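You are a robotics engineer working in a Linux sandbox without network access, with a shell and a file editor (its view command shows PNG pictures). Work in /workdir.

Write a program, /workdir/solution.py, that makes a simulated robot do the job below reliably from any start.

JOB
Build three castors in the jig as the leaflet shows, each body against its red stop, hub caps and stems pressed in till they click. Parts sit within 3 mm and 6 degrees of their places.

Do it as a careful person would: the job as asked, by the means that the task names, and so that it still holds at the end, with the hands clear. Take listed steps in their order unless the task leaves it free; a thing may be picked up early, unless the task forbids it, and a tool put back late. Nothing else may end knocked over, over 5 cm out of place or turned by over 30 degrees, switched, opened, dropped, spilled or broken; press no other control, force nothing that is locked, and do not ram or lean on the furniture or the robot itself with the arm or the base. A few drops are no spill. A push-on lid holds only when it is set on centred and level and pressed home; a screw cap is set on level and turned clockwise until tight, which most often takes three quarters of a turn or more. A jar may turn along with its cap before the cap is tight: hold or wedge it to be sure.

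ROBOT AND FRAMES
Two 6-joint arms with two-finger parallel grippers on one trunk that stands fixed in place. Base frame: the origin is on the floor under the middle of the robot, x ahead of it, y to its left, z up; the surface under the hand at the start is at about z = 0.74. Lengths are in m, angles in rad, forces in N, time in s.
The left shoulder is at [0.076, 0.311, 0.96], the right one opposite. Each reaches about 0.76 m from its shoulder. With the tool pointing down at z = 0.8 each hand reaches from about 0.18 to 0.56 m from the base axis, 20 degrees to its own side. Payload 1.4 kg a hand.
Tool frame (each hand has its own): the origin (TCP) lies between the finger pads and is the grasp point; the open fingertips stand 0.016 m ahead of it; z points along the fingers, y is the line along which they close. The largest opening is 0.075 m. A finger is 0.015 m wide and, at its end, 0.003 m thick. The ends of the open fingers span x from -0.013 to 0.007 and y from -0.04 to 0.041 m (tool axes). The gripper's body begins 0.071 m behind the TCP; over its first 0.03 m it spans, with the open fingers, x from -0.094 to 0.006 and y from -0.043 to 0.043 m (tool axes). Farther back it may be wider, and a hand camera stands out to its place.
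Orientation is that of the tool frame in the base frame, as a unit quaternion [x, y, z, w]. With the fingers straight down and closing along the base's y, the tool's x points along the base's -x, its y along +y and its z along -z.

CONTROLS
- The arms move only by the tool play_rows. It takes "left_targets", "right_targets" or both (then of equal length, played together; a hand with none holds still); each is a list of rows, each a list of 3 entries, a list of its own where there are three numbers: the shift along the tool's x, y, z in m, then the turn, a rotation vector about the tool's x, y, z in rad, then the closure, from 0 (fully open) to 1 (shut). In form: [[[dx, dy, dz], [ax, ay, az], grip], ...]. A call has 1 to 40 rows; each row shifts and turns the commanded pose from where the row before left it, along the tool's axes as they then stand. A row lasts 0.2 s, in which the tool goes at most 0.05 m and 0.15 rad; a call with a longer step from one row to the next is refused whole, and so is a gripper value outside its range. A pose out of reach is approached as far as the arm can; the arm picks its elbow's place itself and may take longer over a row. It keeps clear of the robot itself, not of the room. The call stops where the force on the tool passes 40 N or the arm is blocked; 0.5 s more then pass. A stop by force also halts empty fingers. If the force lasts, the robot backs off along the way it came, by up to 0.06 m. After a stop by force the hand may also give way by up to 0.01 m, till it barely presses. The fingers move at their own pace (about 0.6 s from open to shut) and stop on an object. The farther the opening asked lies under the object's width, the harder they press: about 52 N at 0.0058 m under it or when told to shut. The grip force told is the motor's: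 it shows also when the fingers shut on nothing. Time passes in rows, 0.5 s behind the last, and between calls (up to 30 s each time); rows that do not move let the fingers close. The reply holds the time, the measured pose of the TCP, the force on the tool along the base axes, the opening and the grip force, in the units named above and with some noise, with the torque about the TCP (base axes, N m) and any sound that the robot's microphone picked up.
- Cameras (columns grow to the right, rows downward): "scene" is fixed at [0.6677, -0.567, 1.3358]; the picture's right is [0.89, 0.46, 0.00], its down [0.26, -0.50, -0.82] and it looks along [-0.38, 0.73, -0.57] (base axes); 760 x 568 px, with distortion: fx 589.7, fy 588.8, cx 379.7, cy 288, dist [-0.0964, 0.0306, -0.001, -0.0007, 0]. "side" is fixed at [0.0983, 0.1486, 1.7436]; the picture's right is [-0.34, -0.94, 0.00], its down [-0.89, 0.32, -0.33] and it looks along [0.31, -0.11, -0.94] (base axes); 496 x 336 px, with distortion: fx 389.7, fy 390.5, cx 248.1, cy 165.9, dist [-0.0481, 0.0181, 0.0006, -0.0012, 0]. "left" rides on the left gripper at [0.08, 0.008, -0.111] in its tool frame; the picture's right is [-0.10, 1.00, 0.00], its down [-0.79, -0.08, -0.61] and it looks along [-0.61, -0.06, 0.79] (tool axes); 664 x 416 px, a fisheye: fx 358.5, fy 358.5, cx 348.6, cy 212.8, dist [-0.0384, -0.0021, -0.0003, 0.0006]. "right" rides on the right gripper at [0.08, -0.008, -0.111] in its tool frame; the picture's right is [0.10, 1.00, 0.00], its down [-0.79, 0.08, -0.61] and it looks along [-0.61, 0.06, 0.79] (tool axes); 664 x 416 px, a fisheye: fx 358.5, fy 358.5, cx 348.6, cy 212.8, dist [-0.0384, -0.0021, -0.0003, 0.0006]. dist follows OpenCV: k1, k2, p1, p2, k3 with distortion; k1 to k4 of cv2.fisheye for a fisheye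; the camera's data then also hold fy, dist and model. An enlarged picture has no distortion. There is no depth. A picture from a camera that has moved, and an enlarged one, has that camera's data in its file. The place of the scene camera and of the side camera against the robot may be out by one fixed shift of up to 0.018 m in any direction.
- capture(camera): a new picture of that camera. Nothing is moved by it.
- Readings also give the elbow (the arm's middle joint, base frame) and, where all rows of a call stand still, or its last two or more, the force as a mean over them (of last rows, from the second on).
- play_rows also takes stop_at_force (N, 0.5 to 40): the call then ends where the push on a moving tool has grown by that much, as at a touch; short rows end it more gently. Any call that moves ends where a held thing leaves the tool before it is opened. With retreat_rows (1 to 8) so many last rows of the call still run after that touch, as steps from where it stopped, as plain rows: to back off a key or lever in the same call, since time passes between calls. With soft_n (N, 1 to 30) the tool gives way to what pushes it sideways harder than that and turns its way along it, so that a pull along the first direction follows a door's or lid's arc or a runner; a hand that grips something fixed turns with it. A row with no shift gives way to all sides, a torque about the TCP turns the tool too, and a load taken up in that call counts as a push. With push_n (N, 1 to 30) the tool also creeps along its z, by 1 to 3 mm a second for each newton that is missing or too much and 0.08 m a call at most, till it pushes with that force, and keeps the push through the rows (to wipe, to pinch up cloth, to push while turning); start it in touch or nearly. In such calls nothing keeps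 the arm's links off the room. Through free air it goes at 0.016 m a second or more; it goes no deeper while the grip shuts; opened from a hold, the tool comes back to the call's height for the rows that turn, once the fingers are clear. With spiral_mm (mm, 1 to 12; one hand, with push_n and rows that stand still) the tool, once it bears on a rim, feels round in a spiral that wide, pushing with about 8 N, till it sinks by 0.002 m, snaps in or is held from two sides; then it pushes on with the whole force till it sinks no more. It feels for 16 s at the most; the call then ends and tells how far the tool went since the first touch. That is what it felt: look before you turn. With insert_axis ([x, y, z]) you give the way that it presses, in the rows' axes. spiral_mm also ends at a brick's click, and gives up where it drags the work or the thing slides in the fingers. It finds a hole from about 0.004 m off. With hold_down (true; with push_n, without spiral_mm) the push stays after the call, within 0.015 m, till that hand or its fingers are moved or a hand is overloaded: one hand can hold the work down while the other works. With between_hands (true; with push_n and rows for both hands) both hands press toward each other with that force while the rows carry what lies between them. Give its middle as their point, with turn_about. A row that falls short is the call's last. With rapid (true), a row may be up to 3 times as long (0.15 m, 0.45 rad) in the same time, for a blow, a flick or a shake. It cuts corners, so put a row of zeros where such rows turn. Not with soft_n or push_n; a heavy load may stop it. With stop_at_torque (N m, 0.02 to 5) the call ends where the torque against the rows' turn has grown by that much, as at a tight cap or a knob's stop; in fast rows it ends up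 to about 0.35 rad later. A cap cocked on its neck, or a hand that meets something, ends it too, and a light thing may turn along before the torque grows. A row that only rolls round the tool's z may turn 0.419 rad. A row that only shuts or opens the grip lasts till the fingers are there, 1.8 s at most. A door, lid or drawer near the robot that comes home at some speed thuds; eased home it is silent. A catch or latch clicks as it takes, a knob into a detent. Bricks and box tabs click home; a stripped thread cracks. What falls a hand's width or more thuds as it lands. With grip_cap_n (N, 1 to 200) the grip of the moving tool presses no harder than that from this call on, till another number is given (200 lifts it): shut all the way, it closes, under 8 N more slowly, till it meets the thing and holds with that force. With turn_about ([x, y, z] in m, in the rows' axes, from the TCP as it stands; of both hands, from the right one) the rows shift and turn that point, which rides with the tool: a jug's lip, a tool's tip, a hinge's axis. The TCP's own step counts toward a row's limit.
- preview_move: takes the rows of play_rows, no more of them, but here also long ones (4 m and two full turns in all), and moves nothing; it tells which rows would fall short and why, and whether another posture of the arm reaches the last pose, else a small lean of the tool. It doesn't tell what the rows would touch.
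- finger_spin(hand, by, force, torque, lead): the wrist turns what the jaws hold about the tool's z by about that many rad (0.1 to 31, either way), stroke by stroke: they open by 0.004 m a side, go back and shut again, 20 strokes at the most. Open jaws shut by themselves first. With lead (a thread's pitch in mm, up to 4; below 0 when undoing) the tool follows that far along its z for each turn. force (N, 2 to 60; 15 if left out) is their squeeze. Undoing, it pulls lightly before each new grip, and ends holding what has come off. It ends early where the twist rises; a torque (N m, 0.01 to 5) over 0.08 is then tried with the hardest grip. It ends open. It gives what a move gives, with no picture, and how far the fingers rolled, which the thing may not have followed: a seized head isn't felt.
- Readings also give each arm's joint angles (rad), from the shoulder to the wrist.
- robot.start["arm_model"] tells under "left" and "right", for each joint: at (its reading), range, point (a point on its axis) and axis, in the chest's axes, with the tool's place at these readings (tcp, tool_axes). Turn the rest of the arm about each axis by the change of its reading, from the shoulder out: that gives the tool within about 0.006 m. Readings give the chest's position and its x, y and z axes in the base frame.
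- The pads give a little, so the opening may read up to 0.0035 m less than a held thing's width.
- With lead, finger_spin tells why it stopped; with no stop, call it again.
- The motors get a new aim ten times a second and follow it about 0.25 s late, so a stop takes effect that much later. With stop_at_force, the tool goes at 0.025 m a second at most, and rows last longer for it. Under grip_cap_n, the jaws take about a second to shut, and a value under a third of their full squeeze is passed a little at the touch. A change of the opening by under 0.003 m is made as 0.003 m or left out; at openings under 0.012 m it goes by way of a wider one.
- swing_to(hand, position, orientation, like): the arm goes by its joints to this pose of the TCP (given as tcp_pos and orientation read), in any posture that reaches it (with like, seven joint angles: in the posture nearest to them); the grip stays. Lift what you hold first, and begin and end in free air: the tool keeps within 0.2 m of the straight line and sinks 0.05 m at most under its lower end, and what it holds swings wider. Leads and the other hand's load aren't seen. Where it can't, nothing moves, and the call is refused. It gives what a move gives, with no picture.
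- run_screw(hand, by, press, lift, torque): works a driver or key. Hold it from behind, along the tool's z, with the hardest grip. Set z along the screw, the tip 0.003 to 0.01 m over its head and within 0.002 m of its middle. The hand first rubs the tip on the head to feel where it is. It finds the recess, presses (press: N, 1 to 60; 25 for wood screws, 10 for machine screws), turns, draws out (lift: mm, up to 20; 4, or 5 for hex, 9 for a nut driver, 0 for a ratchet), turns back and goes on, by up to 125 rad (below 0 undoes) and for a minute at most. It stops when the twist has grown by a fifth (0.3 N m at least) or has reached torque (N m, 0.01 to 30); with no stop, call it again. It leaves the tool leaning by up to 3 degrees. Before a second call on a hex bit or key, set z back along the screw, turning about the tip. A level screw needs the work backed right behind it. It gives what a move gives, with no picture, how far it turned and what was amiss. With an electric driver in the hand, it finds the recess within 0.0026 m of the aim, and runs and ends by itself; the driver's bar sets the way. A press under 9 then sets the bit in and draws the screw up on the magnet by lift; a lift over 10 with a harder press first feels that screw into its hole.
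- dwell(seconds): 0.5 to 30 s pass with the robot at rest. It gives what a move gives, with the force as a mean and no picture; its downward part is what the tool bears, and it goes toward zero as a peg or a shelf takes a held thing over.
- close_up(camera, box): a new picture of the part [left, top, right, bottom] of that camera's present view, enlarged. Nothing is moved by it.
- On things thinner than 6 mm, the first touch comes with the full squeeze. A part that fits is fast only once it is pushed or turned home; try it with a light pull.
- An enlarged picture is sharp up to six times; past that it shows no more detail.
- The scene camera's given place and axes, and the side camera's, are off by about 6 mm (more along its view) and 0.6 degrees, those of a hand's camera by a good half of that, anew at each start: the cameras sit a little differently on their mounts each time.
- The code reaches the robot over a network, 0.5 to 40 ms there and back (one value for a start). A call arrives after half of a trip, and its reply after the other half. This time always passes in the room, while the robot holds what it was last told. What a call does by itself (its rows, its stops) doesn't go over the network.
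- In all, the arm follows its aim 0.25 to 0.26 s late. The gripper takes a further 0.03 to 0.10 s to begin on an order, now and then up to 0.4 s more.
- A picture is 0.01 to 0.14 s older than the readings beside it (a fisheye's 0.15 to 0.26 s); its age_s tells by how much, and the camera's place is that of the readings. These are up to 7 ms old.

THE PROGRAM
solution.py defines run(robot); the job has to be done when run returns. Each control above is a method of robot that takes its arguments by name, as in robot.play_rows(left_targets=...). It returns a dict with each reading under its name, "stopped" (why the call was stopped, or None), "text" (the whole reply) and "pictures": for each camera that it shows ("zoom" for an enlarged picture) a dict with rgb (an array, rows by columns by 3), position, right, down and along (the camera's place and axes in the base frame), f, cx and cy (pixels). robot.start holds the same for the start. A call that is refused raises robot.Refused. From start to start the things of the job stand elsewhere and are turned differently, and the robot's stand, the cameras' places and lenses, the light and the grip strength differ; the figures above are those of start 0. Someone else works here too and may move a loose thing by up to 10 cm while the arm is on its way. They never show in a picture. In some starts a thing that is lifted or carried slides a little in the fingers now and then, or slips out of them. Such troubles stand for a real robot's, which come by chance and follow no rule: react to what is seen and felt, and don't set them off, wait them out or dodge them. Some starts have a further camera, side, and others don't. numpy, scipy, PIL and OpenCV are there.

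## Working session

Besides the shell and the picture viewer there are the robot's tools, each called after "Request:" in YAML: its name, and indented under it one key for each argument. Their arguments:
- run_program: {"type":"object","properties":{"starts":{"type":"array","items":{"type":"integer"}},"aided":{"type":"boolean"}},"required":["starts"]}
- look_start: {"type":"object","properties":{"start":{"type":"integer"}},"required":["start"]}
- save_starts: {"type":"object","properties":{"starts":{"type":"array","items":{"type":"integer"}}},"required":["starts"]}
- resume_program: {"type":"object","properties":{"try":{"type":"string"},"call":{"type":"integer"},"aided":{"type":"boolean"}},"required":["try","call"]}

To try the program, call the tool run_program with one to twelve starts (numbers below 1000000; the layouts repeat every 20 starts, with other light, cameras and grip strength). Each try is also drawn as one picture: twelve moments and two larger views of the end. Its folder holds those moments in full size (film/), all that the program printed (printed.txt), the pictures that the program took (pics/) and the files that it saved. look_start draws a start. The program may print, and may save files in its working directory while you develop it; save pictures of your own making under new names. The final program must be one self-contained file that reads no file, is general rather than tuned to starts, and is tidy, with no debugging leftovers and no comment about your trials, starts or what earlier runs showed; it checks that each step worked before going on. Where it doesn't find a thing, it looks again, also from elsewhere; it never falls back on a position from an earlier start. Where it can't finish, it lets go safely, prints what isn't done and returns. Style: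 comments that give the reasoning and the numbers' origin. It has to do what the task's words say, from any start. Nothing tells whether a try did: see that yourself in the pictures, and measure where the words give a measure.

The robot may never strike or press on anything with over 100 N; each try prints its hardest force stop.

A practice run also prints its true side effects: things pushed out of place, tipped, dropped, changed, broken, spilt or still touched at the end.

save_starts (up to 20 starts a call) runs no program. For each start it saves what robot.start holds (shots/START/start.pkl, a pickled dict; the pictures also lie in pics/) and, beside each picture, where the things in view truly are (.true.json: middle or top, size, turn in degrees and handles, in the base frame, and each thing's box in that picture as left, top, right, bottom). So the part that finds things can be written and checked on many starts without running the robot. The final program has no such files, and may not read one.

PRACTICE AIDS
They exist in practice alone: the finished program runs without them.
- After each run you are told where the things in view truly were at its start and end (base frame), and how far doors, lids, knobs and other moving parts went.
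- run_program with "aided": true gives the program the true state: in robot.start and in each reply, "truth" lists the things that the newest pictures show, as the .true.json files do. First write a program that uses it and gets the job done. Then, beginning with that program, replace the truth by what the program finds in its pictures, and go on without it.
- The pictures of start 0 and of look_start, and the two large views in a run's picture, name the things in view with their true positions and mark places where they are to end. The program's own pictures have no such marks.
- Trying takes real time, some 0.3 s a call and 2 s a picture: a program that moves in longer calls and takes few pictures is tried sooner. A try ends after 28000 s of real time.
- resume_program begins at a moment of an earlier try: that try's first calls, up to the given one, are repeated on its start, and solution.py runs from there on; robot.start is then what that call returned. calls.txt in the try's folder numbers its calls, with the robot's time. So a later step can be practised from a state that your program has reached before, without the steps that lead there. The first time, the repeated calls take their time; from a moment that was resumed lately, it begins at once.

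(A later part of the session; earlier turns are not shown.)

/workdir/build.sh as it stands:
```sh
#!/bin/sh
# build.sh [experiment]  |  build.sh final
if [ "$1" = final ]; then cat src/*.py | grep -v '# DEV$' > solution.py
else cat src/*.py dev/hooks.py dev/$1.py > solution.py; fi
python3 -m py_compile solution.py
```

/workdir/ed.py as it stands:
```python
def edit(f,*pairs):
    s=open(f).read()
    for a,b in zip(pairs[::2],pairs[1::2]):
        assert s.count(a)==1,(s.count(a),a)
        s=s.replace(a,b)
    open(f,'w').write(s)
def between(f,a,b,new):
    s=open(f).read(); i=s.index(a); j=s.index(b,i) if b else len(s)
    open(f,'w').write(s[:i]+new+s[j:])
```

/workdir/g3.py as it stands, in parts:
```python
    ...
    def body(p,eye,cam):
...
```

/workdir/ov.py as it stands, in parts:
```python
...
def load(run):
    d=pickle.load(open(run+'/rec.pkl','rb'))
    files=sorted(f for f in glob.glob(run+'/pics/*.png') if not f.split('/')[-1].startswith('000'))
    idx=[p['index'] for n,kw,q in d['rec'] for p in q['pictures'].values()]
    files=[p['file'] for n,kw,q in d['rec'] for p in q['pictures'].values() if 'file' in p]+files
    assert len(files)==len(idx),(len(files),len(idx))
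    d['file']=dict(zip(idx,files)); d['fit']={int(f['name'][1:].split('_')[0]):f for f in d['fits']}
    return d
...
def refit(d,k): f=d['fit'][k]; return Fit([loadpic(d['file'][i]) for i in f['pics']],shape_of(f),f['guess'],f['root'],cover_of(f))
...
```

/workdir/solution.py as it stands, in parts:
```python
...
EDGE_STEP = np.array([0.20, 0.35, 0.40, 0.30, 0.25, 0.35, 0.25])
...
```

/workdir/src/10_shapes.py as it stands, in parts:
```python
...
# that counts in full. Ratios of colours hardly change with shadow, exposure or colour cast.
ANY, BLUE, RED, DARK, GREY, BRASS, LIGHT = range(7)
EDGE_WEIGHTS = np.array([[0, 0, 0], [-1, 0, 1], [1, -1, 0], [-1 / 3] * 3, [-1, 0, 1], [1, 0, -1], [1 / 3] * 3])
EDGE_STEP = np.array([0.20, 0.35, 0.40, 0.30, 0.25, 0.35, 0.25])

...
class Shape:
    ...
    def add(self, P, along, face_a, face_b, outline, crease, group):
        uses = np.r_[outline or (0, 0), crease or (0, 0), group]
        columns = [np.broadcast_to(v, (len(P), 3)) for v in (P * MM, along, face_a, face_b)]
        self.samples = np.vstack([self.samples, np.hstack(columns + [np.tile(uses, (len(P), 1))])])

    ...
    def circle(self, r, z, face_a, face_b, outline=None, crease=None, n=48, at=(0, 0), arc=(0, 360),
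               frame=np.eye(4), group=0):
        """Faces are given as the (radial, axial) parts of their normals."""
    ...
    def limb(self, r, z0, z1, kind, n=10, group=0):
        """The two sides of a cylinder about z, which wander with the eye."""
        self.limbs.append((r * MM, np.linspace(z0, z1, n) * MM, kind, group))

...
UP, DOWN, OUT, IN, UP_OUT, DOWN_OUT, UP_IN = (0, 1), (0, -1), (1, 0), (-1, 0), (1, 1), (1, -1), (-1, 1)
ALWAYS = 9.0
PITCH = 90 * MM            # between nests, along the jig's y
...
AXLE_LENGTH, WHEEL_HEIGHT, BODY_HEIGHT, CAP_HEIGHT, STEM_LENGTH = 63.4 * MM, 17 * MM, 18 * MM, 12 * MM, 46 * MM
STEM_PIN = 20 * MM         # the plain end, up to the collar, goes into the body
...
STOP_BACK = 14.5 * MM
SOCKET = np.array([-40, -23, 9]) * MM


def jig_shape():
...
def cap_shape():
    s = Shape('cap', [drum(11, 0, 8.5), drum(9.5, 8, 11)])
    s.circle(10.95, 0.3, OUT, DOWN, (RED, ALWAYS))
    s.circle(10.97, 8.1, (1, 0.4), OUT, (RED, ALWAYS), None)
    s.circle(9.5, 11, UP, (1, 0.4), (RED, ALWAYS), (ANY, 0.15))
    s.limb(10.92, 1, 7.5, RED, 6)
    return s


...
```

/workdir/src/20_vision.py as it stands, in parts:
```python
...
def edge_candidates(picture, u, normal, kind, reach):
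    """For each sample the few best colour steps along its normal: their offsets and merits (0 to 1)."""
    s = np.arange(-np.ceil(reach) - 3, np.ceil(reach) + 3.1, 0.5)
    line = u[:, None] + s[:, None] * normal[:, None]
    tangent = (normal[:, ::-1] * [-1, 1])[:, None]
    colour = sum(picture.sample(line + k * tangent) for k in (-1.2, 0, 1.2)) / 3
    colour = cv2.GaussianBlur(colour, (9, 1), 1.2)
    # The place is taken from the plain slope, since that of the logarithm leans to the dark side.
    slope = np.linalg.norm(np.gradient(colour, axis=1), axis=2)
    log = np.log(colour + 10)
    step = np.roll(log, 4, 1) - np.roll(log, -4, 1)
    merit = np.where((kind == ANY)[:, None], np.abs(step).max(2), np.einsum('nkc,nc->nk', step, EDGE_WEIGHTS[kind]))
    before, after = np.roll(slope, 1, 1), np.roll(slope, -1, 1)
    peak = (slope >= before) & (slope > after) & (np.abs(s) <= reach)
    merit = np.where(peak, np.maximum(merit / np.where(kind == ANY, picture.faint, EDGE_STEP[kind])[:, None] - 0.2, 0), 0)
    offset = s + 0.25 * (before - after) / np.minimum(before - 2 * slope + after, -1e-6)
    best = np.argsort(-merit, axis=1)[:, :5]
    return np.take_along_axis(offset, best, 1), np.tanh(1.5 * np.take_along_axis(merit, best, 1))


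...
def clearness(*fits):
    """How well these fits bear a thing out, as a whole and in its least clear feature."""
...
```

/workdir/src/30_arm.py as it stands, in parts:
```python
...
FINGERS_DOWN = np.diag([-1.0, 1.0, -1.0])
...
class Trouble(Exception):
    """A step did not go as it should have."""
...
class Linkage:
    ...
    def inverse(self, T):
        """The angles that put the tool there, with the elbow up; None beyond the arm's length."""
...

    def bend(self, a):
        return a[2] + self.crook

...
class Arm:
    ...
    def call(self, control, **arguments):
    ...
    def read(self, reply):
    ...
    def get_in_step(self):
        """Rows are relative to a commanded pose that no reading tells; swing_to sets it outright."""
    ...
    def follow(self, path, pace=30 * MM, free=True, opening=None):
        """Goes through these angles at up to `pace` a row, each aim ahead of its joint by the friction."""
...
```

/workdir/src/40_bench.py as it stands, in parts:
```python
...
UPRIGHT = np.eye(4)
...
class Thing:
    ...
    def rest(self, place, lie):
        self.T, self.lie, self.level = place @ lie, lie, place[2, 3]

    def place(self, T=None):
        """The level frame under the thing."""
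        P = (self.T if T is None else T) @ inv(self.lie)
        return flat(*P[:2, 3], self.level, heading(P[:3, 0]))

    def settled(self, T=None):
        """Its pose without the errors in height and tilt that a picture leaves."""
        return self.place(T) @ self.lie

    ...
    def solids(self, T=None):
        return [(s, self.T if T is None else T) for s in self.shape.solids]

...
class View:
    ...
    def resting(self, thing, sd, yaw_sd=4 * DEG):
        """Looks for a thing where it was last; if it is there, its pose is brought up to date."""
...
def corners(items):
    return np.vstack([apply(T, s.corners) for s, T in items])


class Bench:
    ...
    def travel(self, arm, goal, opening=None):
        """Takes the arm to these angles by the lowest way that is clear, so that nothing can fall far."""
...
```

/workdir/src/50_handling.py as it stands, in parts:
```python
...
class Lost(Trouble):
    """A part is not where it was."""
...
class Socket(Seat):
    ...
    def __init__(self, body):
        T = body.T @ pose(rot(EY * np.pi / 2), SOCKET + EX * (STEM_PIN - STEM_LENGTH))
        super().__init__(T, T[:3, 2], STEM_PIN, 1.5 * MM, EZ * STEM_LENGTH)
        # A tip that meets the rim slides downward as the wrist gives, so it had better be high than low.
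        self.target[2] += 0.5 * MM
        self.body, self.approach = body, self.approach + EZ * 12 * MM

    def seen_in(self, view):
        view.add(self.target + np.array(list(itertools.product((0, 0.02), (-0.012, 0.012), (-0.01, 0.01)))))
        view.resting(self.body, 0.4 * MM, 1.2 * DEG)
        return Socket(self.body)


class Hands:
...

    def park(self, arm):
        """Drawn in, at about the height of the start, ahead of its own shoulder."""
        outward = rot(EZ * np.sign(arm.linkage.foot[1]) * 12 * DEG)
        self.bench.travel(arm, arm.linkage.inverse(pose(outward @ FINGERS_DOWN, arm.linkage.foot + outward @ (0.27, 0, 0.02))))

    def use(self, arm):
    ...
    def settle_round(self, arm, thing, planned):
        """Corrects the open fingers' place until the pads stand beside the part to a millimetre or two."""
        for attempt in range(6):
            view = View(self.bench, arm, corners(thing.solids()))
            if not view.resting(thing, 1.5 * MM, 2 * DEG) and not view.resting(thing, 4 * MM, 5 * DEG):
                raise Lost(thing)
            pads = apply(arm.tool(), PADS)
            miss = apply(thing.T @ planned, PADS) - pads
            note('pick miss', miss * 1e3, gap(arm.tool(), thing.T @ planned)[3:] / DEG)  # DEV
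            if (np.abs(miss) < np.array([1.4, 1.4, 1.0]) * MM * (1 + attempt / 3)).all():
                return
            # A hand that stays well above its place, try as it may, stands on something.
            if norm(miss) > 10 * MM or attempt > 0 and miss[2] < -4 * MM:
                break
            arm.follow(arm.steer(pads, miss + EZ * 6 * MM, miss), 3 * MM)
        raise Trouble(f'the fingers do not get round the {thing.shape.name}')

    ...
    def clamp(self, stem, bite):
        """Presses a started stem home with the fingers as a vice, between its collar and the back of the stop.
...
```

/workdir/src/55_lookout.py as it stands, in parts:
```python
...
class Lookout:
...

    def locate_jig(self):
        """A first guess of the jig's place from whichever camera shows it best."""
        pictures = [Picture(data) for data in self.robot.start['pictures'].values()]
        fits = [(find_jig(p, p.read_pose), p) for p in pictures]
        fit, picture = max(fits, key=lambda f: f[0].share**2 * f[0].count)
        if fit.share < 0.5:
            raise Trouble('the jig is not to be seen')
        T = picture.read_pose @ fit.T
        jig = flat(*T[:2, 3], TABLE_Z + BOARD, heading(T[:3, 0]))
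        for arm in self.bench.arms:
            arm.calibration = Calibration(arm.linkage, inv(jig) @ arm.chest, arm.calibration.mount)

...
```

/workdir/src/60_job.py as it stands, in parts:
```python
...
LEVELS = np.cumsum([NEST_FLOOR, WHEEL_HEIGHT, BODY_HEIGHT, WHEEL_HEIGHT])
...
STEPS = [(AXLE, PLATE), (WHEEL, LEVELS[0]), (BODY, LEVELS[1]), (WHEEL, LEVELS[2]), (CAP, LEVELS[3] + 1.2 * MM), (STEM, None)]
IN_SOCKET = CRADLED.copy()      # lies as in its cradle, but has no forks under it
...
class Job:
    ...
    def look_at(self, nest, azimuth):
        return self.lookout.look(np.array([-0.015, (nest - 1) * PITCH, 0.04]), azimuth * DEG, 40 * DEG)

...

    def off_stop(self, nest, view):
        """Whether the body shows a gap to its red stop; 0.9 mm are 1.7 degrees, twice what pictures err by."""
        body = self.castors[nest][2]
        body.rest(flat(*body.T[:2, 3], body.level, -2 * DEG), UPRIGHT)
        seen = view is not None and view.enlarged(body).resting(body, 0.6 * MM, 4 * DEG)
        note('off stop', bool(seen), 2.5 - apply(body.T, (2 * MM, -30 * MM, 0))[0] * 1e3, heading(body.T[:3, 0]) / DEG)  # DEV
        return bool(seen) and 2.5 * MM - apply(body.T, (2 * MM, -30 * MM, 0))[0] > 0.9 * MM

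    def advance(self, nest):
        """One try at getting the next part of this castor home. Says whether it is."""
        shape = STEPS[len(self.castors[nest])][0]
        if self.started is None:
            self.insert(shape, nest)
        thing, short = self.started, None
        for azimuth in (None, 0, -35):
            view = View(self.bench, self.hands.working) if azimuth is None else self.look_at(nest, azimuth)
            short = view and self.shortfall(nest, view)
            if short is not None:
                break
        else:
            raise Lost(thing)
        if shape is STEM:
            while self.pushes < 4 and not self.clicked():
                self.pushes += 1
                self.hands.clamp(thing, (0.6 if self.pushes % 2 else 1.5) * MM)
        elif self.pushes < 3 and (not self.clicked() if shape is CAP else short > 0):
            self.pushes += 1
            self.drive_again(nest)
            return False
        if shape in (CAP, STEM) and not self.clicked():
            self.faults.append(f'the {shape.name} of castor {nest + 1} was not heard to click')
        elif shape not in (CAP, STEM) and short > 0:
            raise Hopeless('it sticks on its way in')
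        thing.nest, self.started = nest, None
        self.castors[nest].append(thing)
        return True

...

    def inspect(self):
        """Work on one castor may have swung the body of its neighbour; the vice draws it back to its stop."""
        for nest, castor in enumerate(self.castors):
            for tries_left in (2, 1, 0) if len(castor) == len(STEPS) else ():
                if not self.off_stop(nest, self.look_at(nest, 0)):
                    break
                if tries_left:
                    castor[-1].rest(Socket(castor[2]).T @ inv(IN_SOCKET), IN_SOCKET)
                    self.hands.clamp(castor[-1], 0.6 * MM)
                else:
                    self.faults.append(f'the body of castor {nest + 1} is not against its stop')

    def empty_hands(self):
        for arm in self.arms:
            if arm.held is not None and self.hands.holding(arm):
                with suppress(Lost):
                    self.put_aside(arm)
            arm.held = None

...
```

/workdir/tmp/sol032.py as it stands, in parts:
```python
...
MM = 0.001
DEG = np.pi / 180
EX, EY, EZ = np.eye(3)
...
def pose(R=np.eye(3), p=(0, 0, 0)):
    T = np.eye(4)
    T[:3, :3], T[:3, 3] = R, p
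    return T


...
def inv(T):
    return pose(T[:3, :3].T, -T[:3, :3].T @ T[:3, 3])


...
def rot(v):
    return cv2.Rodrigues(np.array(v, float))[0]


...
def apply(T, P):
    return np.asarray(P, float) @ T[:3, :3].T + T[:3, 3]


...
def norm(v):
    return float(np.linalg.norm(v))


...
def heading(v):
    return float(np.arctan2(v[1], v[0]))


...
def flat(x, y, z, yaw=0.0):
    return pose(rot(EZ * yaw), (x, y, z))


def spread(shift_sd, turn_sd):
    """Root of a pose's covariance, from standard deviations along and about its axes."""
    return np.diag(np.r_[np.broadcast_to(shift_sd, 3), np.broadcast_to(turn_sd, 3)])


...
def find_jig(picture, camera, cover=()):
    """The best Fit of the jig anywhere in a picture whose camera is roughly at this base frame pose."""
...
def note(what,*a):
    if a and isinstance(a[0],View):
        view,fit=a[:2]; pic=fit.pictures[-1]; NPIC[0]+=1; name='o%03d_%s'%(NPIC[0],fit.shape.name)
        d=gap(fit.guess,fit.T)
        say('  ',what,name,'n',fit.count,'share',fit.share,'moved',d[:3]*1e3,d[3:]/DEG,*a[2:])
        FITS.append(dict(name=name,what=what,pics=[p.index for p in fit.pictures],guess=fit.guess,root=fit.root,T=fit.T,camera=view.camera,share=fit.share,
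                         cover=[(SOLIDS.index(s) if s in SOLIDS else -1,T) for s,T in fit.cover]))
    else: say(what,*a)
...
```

```bash
cd /workdir && awk '$1>=130 && $1<=200' runs/032_start36/log.txt | grep 'line up\|tried\|home\|landed\|DONE\|shut\|held o' | cut -c1-120 | head -34; echo; grep 'line up\|tried\|home\|DONE' runs/032_start28/log.txt | tail -26 | cut -c1-110; echo; grep 'line up\|tried\|home\|DONE' runs/032_start34/log.txt | sed -n 5,19p | cut -c1-110
```

```text
137 shut 6.90 40.50
142    held o268_axle n 132 share 0.73 moved [0.73 0.   0.07] [ 0.01 -1.02 -0.  ] 0.73
144    held o270_axle n 56 share 0.81 moved [0.33 0.03 0.04] [-0.1  -0.76  0.01] 0.81
144 line up ahead 1.01 miss [ 0.74 -0.19  0.  ] askew 0.77
146    held o272_axle n 49 share 0.82 moved [-0.06  0.04  0.07] [0.05 0.3  0.  ] 0.82
146 line up ahead -0.07 miss [ 3.5  -0.82  0.  ] askew 0.38
148    held o274_axle n 71 share 0.81 moved [-0.21  0.01  0.05] [-0.01  0.23  0.  ] 0.81
148 line up ahead 2.41 miss [-0.11  0.83  0.  ] askew 0.48
150    held o276_axle n 67 share 0.83 moved [ 0.04 -0.02 -0.02] [ 0.02  0.01 -0.  ] 0.83
150 line up ahead 1.65 miss [-0.8  -0.65  0.  ] askew 0.70
152    held o278_axle n 91 share 0.78 moved [-0.06  0.    0.01] [-0.02  0.06  0.  ] 0.78
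152 line up ahead 3.49 miss [-2.14  0.11  0.  ] askew 1.24
153 landed [  6.02   2.36   4.09 -12.18  -0.19  -6.99]
154    held o280_axle n 89 share 0.80 moved [-0.11  0.01  0.05] [0.01 0.06 0.  ] 0.80
154 line up ahead 3.12 miss [-0.28  2.74  0.  ] askew 1.46
155 landed [ 1.09 -1.99 -5.48 17.09  1.96 -0.02]
156    held o282_axle n 91 share 0.78 moved [ 0.08 -0.01 -0.03] [ 0.01 -0.03 -0.  ] 0.78
156 line up ahead 3.01 miss [-1.01  1.9   0.  ] askew 1.13
158    held o284_axle n 80 share 0.82 moved [ 0.16 -0.02 -0.  ] [ 0.01  0.09 -0.  ] 0.82
158 line up ahead 2.45 miss [ 0.13 -1.19  0.  ] askew 0.88
160    held o286_axle n 80 share 0.80 moved [-0.07  0.02  0.01] [-0.01  0.01  0.  ] 0.80
160 line up ahead 2.57 miss [ 0.91 -0.86  0.  ] askew 1.10
162    held o288_axle n 67 share 0.84 moved [-0.08  0.03  0.06] [-0.01 -0.09  0.  ] 0.84
162 line up ahead 1.83 miss [ 1.63 -0.93  0.  ] askew 1.17
164    held o290_axle n 71 share 0.83 moved [-0.01  0.    0.01] [ 0.01  0.03 -0.  ] 0.83
164 line up ahead 1.71 miss [ 0.47 -0.28  0.  ] askew 1.94
165 tried [0. 0. 0.] 0 3.29 [ 0.29  0.02 -0.62]
170 DONE axle 2 332.10
181 shut 48.30 25.70
182 landed [  1.6   -2.25   6.75 -14.05  -0.22  -1.98]
185    held o314_wheel n 252 share 0.60 moved [-0.05 -0.03  0.31] [-0.18  0.23  0.  ] 0.60
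187    held o317_wheel n 141 share 0.61 moved [0.02 0.09 0.03] [ 0.11 -0.08  0.  ] 0.61
187 line up ahead 2.82 miss [0.33 0.42 0.  ] askew 0.12
188 tried [ 0. -0.  0.] 0 7.05 [ 0.48 -0.3  -3.1 ]

589 line up ahead 3.75 miss [0.02 0.06 2.46] askew 0.33
592 line up ahead 4.49 miss [ 0.01 -0.65 -0.06] askew 1.39
593 tried [-0.  0. -0.] 0 -0.78 [ 1.25  0.13 -0.8 ]
594 tried [-0.  0. -0.] 1.50 -1.21 [ 3.25 -0.01 -1.82]
595 tried [-0.  0. -0.] 3 -1.58 [ 4.7   0.06 -1.44]
600 line up ahead 3.84 miss [0.01 0.49 0.98] askew 2.10
603 line up ahead 4.77 miss [ 0.01 -1.25  0.92] askew 0.25
606 line up ahead 3.74 miss [ 0.   -0.26 -0.29] askew 1.38
607 tried [-0.  0. -0.] 0 6.84 [-0.01  0.21 -0.47]
608 home -2.52 [ 0.83 -0.15 -2.16]
630 DONE stem 1 1016.10
647 line up ahead 4.97 miss [0.04 0.71 3.28] askew 1.56
650 line up ahead 4.52 miss [-0.01 -0.9   0.78] askew 0.35
653 line up ahead 5.52 miss [ 0.   -0.35  0.73] askew 1.69
656 line up ahead 2.80 miss [ 0.02 -0.04  1.87] askew 0.71
659 line up ahead 3.13 miss [-0.02 -0.81 -0.46] askew 1.04
662 line up ahead 3.20 miss [0.01 0.15 0.84] askew 1.21
663 tried [-0.  0. -0.] 0 0.94 [ 0.98  0.15 -0.67]
664 tried [-0.  0. -0.] 1.50 0.45 [ 2.85  0.02 -1.43]
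665 tried [-0.  0. -0.] 3 0.12 [ 4.82 -0.11 -2.46]
670 line up ahead 3.96 miss [0.03 0.49 0.56] askew 1.06
673 line up ahead 3.78 miss [0.   0.05 0.24] askew 1.36
676 line up ahead 3.67 miss [-0.02 -0.41  0.32] askew 0.49
677 tried [ 0.  0. -0.] 0 6.68 [-0.35  0.12  0.69]
678 home -1.65 [ 0.87 -0.34 -1.77]
700 DONE stem 2 1124.40

 77 line up ahead 0.17 miss [ 1.81 -0.84  0.  ] askew 0.94
 79 line up ahead 1.35 miss [0.3 1.1 0. ] askew 0.86
 81 line up ahead 1.61 miss [1.17 1.13 0.  ] askew 1.04
 83 line up ahead 2.57 miss [ 0.57 -1.11  0.  ] askew 1.00
 85 line up ahead 2.06 miss [-0.42 -1.2   0.  ] askew 1.16
 87 line up ahead 2.21 miss [-0.77  0.48  0.  ] askew 1.00
 88 tried [0. 0. 0.] 0 2.49 [ 1.95  0.07 -4.76]
 89 tried [0. 0. 0.] 1.50 2.14 [ 1.34 -0.03 -5.16]
 90 tried [0. 0. 0.] 3 1.64 [ 1.25  0.01 -6.68]
 94 line up ahead 2.26 miss [1.2  0.83 0.  ] askew 0.29
 96 line up ahead 3.24 miss [-0.37  0.47  0.  ] askew 0.15
 97 tried [0. 0. 0.] 0 3.20 [ 1.61  0.14 -3.92]
102 DONE axle 1 163.40
117 line up ahead 2.70 miss [-0.17  0.07  0.  ] askew 0.53
118 tried [0. 0. 0.] 0 3.14 [ 3.38  0.79 -3.5 ]
```

```bash
cd /workdir && cat > e.py <<'EOF'
from ed import *
edit('src/10_shapes.py',
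"ANY, BLUE, RED, DARK, GREY, BRASS, LIGHT = range(7)","ANY, BLUE, RED, DARK, GLOSSY, BRASS, LIGHT = range(7)",
"[-1 / 3] * 3, [-1, 0, 1], [1, 0, -1]","[-1 / 3] * 3, [1, -1, 0], [1, 0, -1]",
"[0.20, 0.35, 0.40, 0.30, 0.25, 0.35, 0.25]","[0.20, 0.35, 0.40, 0.30, 0.40, 0.35, 0.25]",
"""    s.circle(10.95, 0.3, OUT, DOWN, (RED, ALWAYS))
    s.circle(10.97, 8.1, (1, 0.4), OUT, (RED, ALWAYS), None)
    s.circle(9.5, 11, UP, (1, 0.4), (RED, ALWAYS), (ANY, 0.15))
    s.limb(10.92, 1, 7.5, RED, 6)
""","""    s.circle(10.95, 0.3, OUT, DOWN, (GLOSSY, ALWAYS))
    s.circle(10.97, 8.1, (1, 0.4), OUT, (GLOSSY, ALWAYS), None)
    s.circle(9.5, 11, UP, (1, 0.4), (GLOSSY, ALWAYS), (ANY, 0.15))
    s.limb(10.92, 1, 7.5, GLOSSY, 6)
""")
edit('src/20_vision.py',
"""    merit = np.where((kind == ANY)[:, None], np.abs(step).max(2), np.einsum('nkc,nc->nk', step, EDGE_WEIGHTS[kind]))
""","""    # Seen at a grazing angle, glossy red mirrors the room and turns grey; so close by, any step counts for half.
    plain = (kind == ANY) + 0.5 * (kind == GLOSSY) * (picture.model is None)
    merit = np.maximum(plain[:, None] * np.abs(step).max(2), np.einsum('nkc,nc->nk', step, EDGE_WEIGHTS[kind]))
""")
edit('src/40_bench.py',
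"""        P = (self.T if T is None else T) @ inv(self.lie)
        return flat(*P[:2, 3], self.level, heading(P[:3, 0]))
""","""        P = (self.T if T is None else T) @ inv(self.lie)
        if self.nest is not None and self.lie is UPRIGHT:
            # The axle's play in its nest, and the part's on the axle, come to about a millimetre.
            P[:2, 3] = np.clip(P[:2, 3], *np.add.outer((-1.2 * MM, 1.2 * MM), (0, (self.nest - 1) * PITCH)))
        return flat(*P[:2, 3], self.level, heading(P[:3, 0]))
""")
edit('src/50_handling.py',
"""        view.resting(self.body, 0.4 * MM, 1.2 * DEG)
""","""        if not view.resting(self.body, 0.4 * MM, 1.2 * DEG):
            view.resting(self.body, 1.1 * MM, 6 * DEG)
""",
"""    def park(self, arm):
        \"\"\"Drawn in, at about the height of the start, ahead of its own shoulder.\"\"\"
        outward = rot(EZ * np.sign(arm.linkage.foot[1]) * 12 * DEG)
        self.bench.travel(arm, arm.linkage.inverse(pose(outward @ FINGERS_DOWN, arm.linkage.foot + outward @ (0.27, 0, 0.02))))
""","""    def park(self, arm):
        self.bench.travel(arm, arm.linkage.drawn_in(12 * DEG))
""")
edit('src/30_arm.py',
"""    def bend(self, a):
""","""    def drawn_in(self, outward):
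        \"\"\"The angles with the hand ahead of its shoulder, turned outward by so much, about as high as at the start.\"\"\"
        turret = rot(EZ * np.sign(self.foot[1]) * outward)
        return self.inverse(pose(turret @ FINGERS_DOWN, self.foot + turret @ (0.27, 0, 0.02)))

    def bend(self, a):
""")
between('src/55_lookout.py',"    def locate_jig(self):","        T = picture.read_pose @ fit.T",
'''    def glimpses(self):
        """The pictures of the start, and then new ones from either hand, turned this way and that."""
        yield self.robot.start['pictures']
        for outward, arm in itertools.product((0, -25, 25), self.bench.arms):
            arm.get_in_step()
            arm.follow([arm.linkage.drawn_in(outward * DEG)])
            yield arm.call('capture', camera=arm.side)['pictures']

    def locate_jig(self):
        """A first guess of the jig's place from whichever camera shows it best."""
        for pictures in self.glimpses():
            fits = [(find_jig(p, p.read_pose), p) for p in map(Picture, pictures.values())]
            fit, picture = max(fits, key=lambda f: f[0].share**2 * f[0].count)
            if fit.share > 0.5:
                break
        else:
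            raise Trouble('the jig is not to be seen')
''')
between('src/60_job.py',"    def off_stop(self, nest, view):","    def advance(self, nest):","")
between('src/60_job.py',"    def inspect(self):","    def empty_hands(self):",
'''    def swung(self, nest):
        """How far a finished castor's body has swung off its stop, told by the stem's middle; None if unseen.

        The dark body shows badly between its wheels, the steel stem well."""
        stem, axle = self.castors[nest][-1], flat(0, (nest - 1) * PITCH, LEVELS[1])
        home = axle @ STEM_IN_BODY
        swinging = np.r_[np.cross(EZ, home[:3, 3] - axle[:3, 3]), EZ] * 4 * DEG
        for azimuth in (0, -35, 35):
            view = self.look_at(nest, azimuth)
            if view is not None:
                view.add(corners(stem.solids(home) + self.castors[nest][2].solids()))
                fit = view.fit(stem, home, np.c_[spread(0.8 * MM, 0.7 * DEG), swinging])
                off = apply(fit.seen, EZ * STEM_LENGTH / 2) - apply(home, EZ * STEM_LENGTH / 2)
                note('off stop', clearness(fit), off * 1e3, heading(fit.seen[:3, 2]) / DEG)  # DEV
                if clearness(fit) > 0.5:
                    stem.rest(fit.seen @ inv(IN_SOCKET), IN_SOCKET)
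                    return off[1]
        return None

    def inspect(self):
        """Work on one castor may have swung the body of its neighbour; the vice draws it back to its stop."""
        for nest, castor in enumerate(self.castors):
            for tries_left in (2, 1, 0) if len(castor) == len(STEPS) else ():
                off = self.swung(nest)
                # With the body on its stop, the play leaves up to 1.7 mm; the task allows 3 mm.
                if off is not None and off < 2.3 * MM:
                    break
                if off is None or not tries_left:
                    self.faults.append(f'the body of castor {nest + 1} is not seen to be against its stop')
                    break
                self.hands.clamp(castor[-1], 0.6 * MM)

''')
edit('src/50_handling.py',"        T = body.T @ pose(rot(EY * np.pi / 2), SOCKET + EX * (STEM_PIN - STEM_LENGTH))\n","        T = body.T @ STEM_IN_BODY\n")
edit('src/10_shapes.py',"SOCKET = np.array([-40, -23, 9]) * MM\n","SOCKET = np.array([-40, -23, 9]) * MM\nSTEM_IN_BODY = pose(rot(EY * np.pi / 2), SOCKET + EX * (STEM_PIN - STEM_LENGTH))\n")
EOF
python3 e.py && ./build.sh x0 && cat lib.py | head -30; cat > t2.py <<'EOF'
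exec(open('/workdir/ov.py').read().split("if __name__")[0])
for r in ('032_start28','032_start36'):
    d=load('runs/'+r); out=[]
    for k,f in d['fit'].items():
        if f['name'].endswith('cap') and (k<545 or k>680 or r[-2:]=='36'):
            g=refit(d,k); out.append('%d %.2f>%.2f(%.1f)'%(k,f['share'],g.share,norm(g.T[:3,3]-f['T'][:3,3])*1e3))
    print(r,' '.join(out))
EOF
python3 t2.py
```

```text
import glob,pickle,json,time,sys
for _f in sorted(glob.glob('/workdir/src/*.py')): exec(compile(open(_f).read(),_f,'exec'))
from mont import mont
np.set_printoptions(suppress=True,linewidth=200,precision=3)
def overlay(pic,items,scale=1):
    im=cv2.resize(np.clip(pic.rgb[:,:,::-1],0,255).astype(np.uint8),None,fx=scale,fy=scale,interpolation=cv2.INTER_CUBIC)
    for shape,T,cover in items:
        P,u,n,k,g=visible_edges(pic,shape,T,cover)
        if len(P)==0: continue
        o,m=edge_candidates(pic,u,n,k,2.5); b=Fit.agreement(o,m,1.0)
        for p,q in zip(u,b): cv2.circle(im,(int(((p[0]+.5)*scale-.5)*16),int(((p[1]+.5)*scale-.5)*16)),12,(0,255,0) if q>.4 else (255,0,255),-1,cv2.LINE_AA,4)
    return im
def loadpic(path):
    d=json.load(open(path[:-4]+'.json')); d['rgb']=cv2.imread(path)[:,:,::-1].copy(); return Picture(d)
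def wire(im,pic,solid,T,col=(0,255,255),scale=1):
    for p in pic.project(apply(T,solid.points)): cv2.circle(im,(int(p[0]*scale),int(p[1]*scale)),1,col,-1)
032_start28 75 0.94>0.94(0.0) 76 0.93>0.93(0.0) 77 0.94>0.94(0.0) 78 0.95>0.95(0.0) 79 0.92>0.92(0.0) 80 0.93>0.93(0.0) 81 0.91>0.91(0.0) 82 0.94>0.94(0.0) 83 0.96>0.96(0.0) 84 0.95>0.95(0.0) 85 0.92>0.92(0.0) 86 0.93>0.93(0.0) 87 0.93>0.93(0.0) 88 0.96>0.96(0.0) 89 0.91>0.91(0.0) 90 0.94>0.94(0.0) 91 0.93>0.93(0.0) 294 0.96>0.96(0.0) 469 0.91>0.91(0.0) 470 0.90>0.90(0.0) 472 0.89>0.89(0.0) 474 0.72>0.72(0.0) 476 0.55>0.56(0.0) 477 0.55>0.56(0.0) 478 0.55>0.56(0.0) 479 0.55>0.56(0.0) 480 0.55>0.56(0.0) 481 0.55>0.56(0.0) 484 0.55>0.75(0.1) 486 0.59>0.74(0.2) 489 0.64>0.90(0.0) 491 0.63>0.89(0.0) 493 0.64>0.89(0.0) 496 0.77>0.79(0.0) 497 0.76>0.78(0.0) 501 0.91>0.91(0.0) 502 0.84>0.84(0.0) 504 0.71>0.71(0.0) 506 0.54>0.57(0.0) 507 0.54>0.57(0.0) 508 0.54>0.57(0.0) 509 0.54>0.57(0.0) 510 0.54>0.57(0.1) 511 0.54>0.57(0.1) 514 0.54>0.74(0.2) 516 0.57>0.73(0.2) 519 0.45>0.84(0.1) 521 0.49>0.64(0.2) 524 0.78>0.79(0.0) 525 0.78>0.78(0.0) 529 0.90>0.90(0.0) 531 0.75>0.74(0.0) 533 0.38>0.52(0.6) 534 0.38>0.52(0.6) 535 0.38>0.52(0.7) 536 0.38>0.52(0.5) 537 0.38>0.52(0.5) 538 0.38>0.52(0.6) 539 0.38>0.53(0.7) 540 0.38>0.52(0.6) 541 0.08>0.52(3.1) 542 0.07>0.51(5.0) 543 0.38>0.52(0.6) 544 0.06>0.12(12.9) 681 0.48>0.64(0.2) 683 0.51>0.59(0.1) 686 0.46>0.75(0.4) 688 0.45>0.75(0.4) 690 0.46>0.75(0.4) 692 0.47>0.74(0.4) 694 0.46>0.74(0.4) 696 0.46>0.74(0.4) 698 0.46>0.75(0.4) 701 0.75>0.76(0.1) 702 0.75>0.75(0.1)
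032_start36 78 0.00>0.00(0.0) 79 0.97>0.97(0.0) 80 0.92>0.92(0.0) 81 0.95>0.95(0.0) 82 0.92>0.92(0.0) 83 0.93>0.93(0.0) 84 0.91>0.91(0.0) 85 0.94>0.94(0.0) 86 0.00>0.00(0.0) 87 0.98>0.98(0.0) 88 0.94>0.94(0.0) 89 0.92>0.92(0.0) 90 0.00>0.00(0.0) 91 0.93>0.93(0.0) 92 0.98>0.98(0.0) 93 0.91>0.91(0.0) 94 0.93>0.93(0.0) 416 0.95>0.95(0.0) 532 0.94>0.94(0.0) 533 0.92>0.92(0.0) 535 0.88>0.88(0.0) 537 0.76>0.76(0.0) 539 0.58>0.59(0.0) 540 0.58>0.59(0.0) 541 0.58>0.59(0.0) 542 0.58>0.59(0.0) 543 0.58>0.59(0.0) 544 0.58>0.59(0.0) 546 0.56>0.56(0.0) 547 0.56>0.56(0.1) 548 0.56>0.56(0.0) 549 0.56>0.56(0.0) 550 0.55>0.56(0.0) 551 0.56>0.57(0.0) 554 0.55>0.74(0.1) 556 0.58>0.73(0.1) 559 0.59>0.82(0.0) 561 0.58>0.84(0.0) 563 0.60>0.84(0.1) 566 0.79>0.80(0.0) 567 0.78>0.80(0.0) 571 0.91>0.91(0.0) 572 0.86>0.86(0.0) 574 0.69>0.69(0.0) 576 0.55>0.55(0.1) 577 0.55>0.55(0.1) 578 0.55>0.55(0.1) 579 0.55>0.55(0.1) 580 0.55>0.55(0.0) 581 0.55>0.55(0.0) 583 0.49>0.49(0.1) 584 0.49>0.49(0.1) 585 0.49>0.49(0.1) 586 0.49>0.49(0.1) 587 0.49>0.49(0.1) 588 0.49>0.49(0.1) 591 0.56>0.73(0.0) 593 0.57>0.71(0.1) 596 0.66>0.87(0.0) 598 0.65>0.87(0.0) 600 0.65>0.87(0.0) 603 0.82>0.83(0.0) 604 0.80>0.81(0.0) 608 0.88>0.88(0.0) 610 0.68>0.67(0.1) 612 0.60>0.60(0.1) 613 0.60>0.60(0.1) 614 0.60>0.60(0.1) 615 0.60>0.61(0.1) 616 0.60>0.60(0.1) 617 0.60>0.60(0.1) 619 0.59>0.60(0.0) 620 0.59>0.60(0.0) 621 0.59>0.60(0.0) 622 0.59>0.59(0.0) 623 0.59>0.60(0.0) 624 0.60>0.60(0.0) 627 0.67>0.79(0.0) 630 0.72>0.88(0.0) 632 0.73>0.88(0.0) 634 0.73>0.88(0.0) 637 0.79>0.79(0.0) 638 0.78>0.79(0.0)
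```

```bash
cd /workdir && python3 ov.py runs/032_start36 3 430 583 539 612 583r 539r 612r
```

```text
(no output)
```

View /workdir/tmp/ov.png

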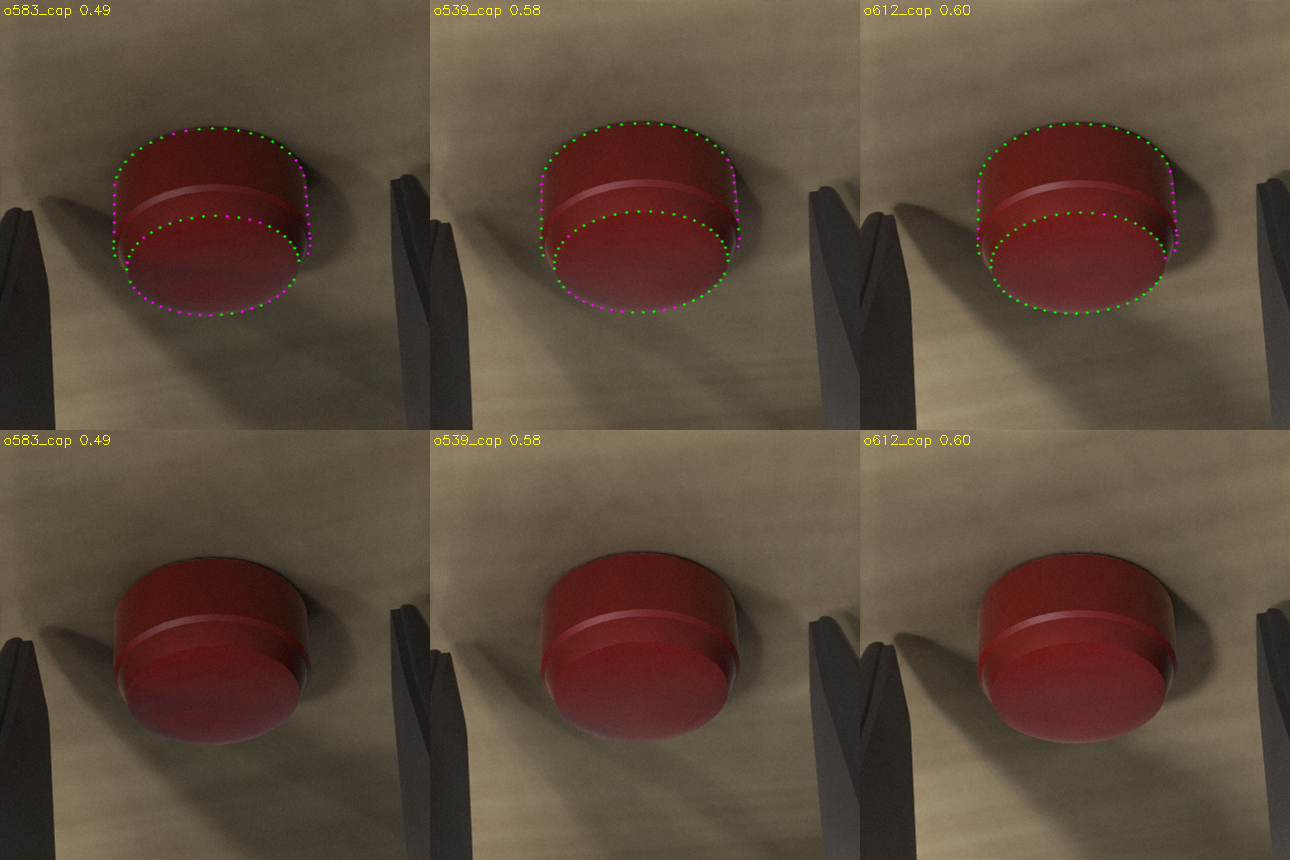

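```bash
cd /workdir && cat > e.py <<'EOF'
from ed import *
edit('src/20_vision.py',
"""so close by, any step counts for half.
    plain = (kind == ANY) + 0.5 * (kind == GLOSSY) * (picture.model is None)
    merit = np.maximum(plain[:, None] * np.abs(step).max(2), np.einsum('nkc,nc->nk', step, EDGE_WEIGHTS[kind]))
""","""so in close-ups any step counts a bit.
    plain = ((kind == ANY) + 0.5 * (kind == GLOSSY) * (picture.model is None)) / picture.faint
    merit = np.maximum(plain[:, None] * np.abs(step).max(2),
                       np.einsum('nkc,nc->nk', step, EDGE_WEIGHTS[kind] / EDGE_STEP[kind, None]))
""",
"np.maximum(merit / np.where(kind == ANY, picture.faint, EDGE_STEP[kind])[:, None] - 0.2, 0)","np.maximum(merit - 0.2, 0)")
edit('src/50_handling.py',
"""            if not view.resting(thing, 1.5 * MM, 2 * DEG) and not view.resting(thing, 4 * MM, 5 * DEG):
                raise Lost(thing)
""","""            # If it does not show in the hand's shadow, the look from above stands; the opening will tell.
            if not view.resting(thing, 1.5 * MM, 2 * DEG):
                view.resting(thing, 4 * MM, 5 * DEG)
""")
EOF
python3 e.py && ./build.sh x0 && sed -i "s/and (k<545 or k>680 or r\[-2:\]=='36')/and f['share']<0.62 and k%3==0/" t2.py && python3 t2.py; cp solution.py tmp/sol033.py
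```

```text
032_start28 477 0.55>0.63(0.0) 480 0.55>0.63(0.1) 486 0.59>0.77(0.2) 507 0.54>0.74(0.1) 510 0.54>0.74(0.1) 516 0.57>0.77(0.2) 519 0.45>0.91(0.1) 534 0.38>0.77(0.7) 537 0.38>0.77(0.8) 540 0.38>0.77(0.8) 543 0.38>0.77(0.8) 555 0.37>0.70(0.1) 558 0.37>0.70(0.1) 561 0.37>0.70(0.2) 564 0.37>0.69(0.1) 576 0.42>0.71(1.4) 579 0.41>0.71(1.3) 582 0.42>0.71(1.3) 585 0.42>0.71(1.4) 597 0.39>0.79(0.8) 600 0.39>0.79(0.9) 603 0.40>0.79(1.0) 606 0.39>0.79(0.9) 618 0.41>0.65(0.8) 621 0.41>0.65(0.7) 624 0.41>0.65(0.8) 627 0.41>0.64(0.7) 639 0.40>0.72(0.2) 642 0.40>0.72(0.1) 645 0.40>0.72(0.2) 648 0.40>0.71(0.2) 660 0.43>0.71(1.1) 663 0.43>0.71(1.1) 666 0.42>0.68(0.9) 669 0.42>0.68(0.8) 675 0.44>0.69(0.9) 678 0.44>0.68(0.9) 681 0.48>0.70(0.2) 690 0.46>0.86(0.4) 696 0.46>0.85(0.4)
032_start36 78 0.00>0.00(0.0) 90 0.00>0.00(0.0) 540 0.58>0.64(0.0) 543 0.58>0.64(0.0) 546 0.56>0.62(0.0) 549 0.56>0.62(0.0) 561 0.58>0.88(0.0) 576 0.55>0.60(0.1) 579 0.55>0.60(0.1) 585 0.49>0.55(0.0) 588 0.49>0.55(0.1) 591 0.56>0.77(0.1) 612 0.60>0.68(0.1) 615 0.60>0.68(0.1) 621 0.59>0.67(0.0) 624 0.60>0.67(0.0)
```

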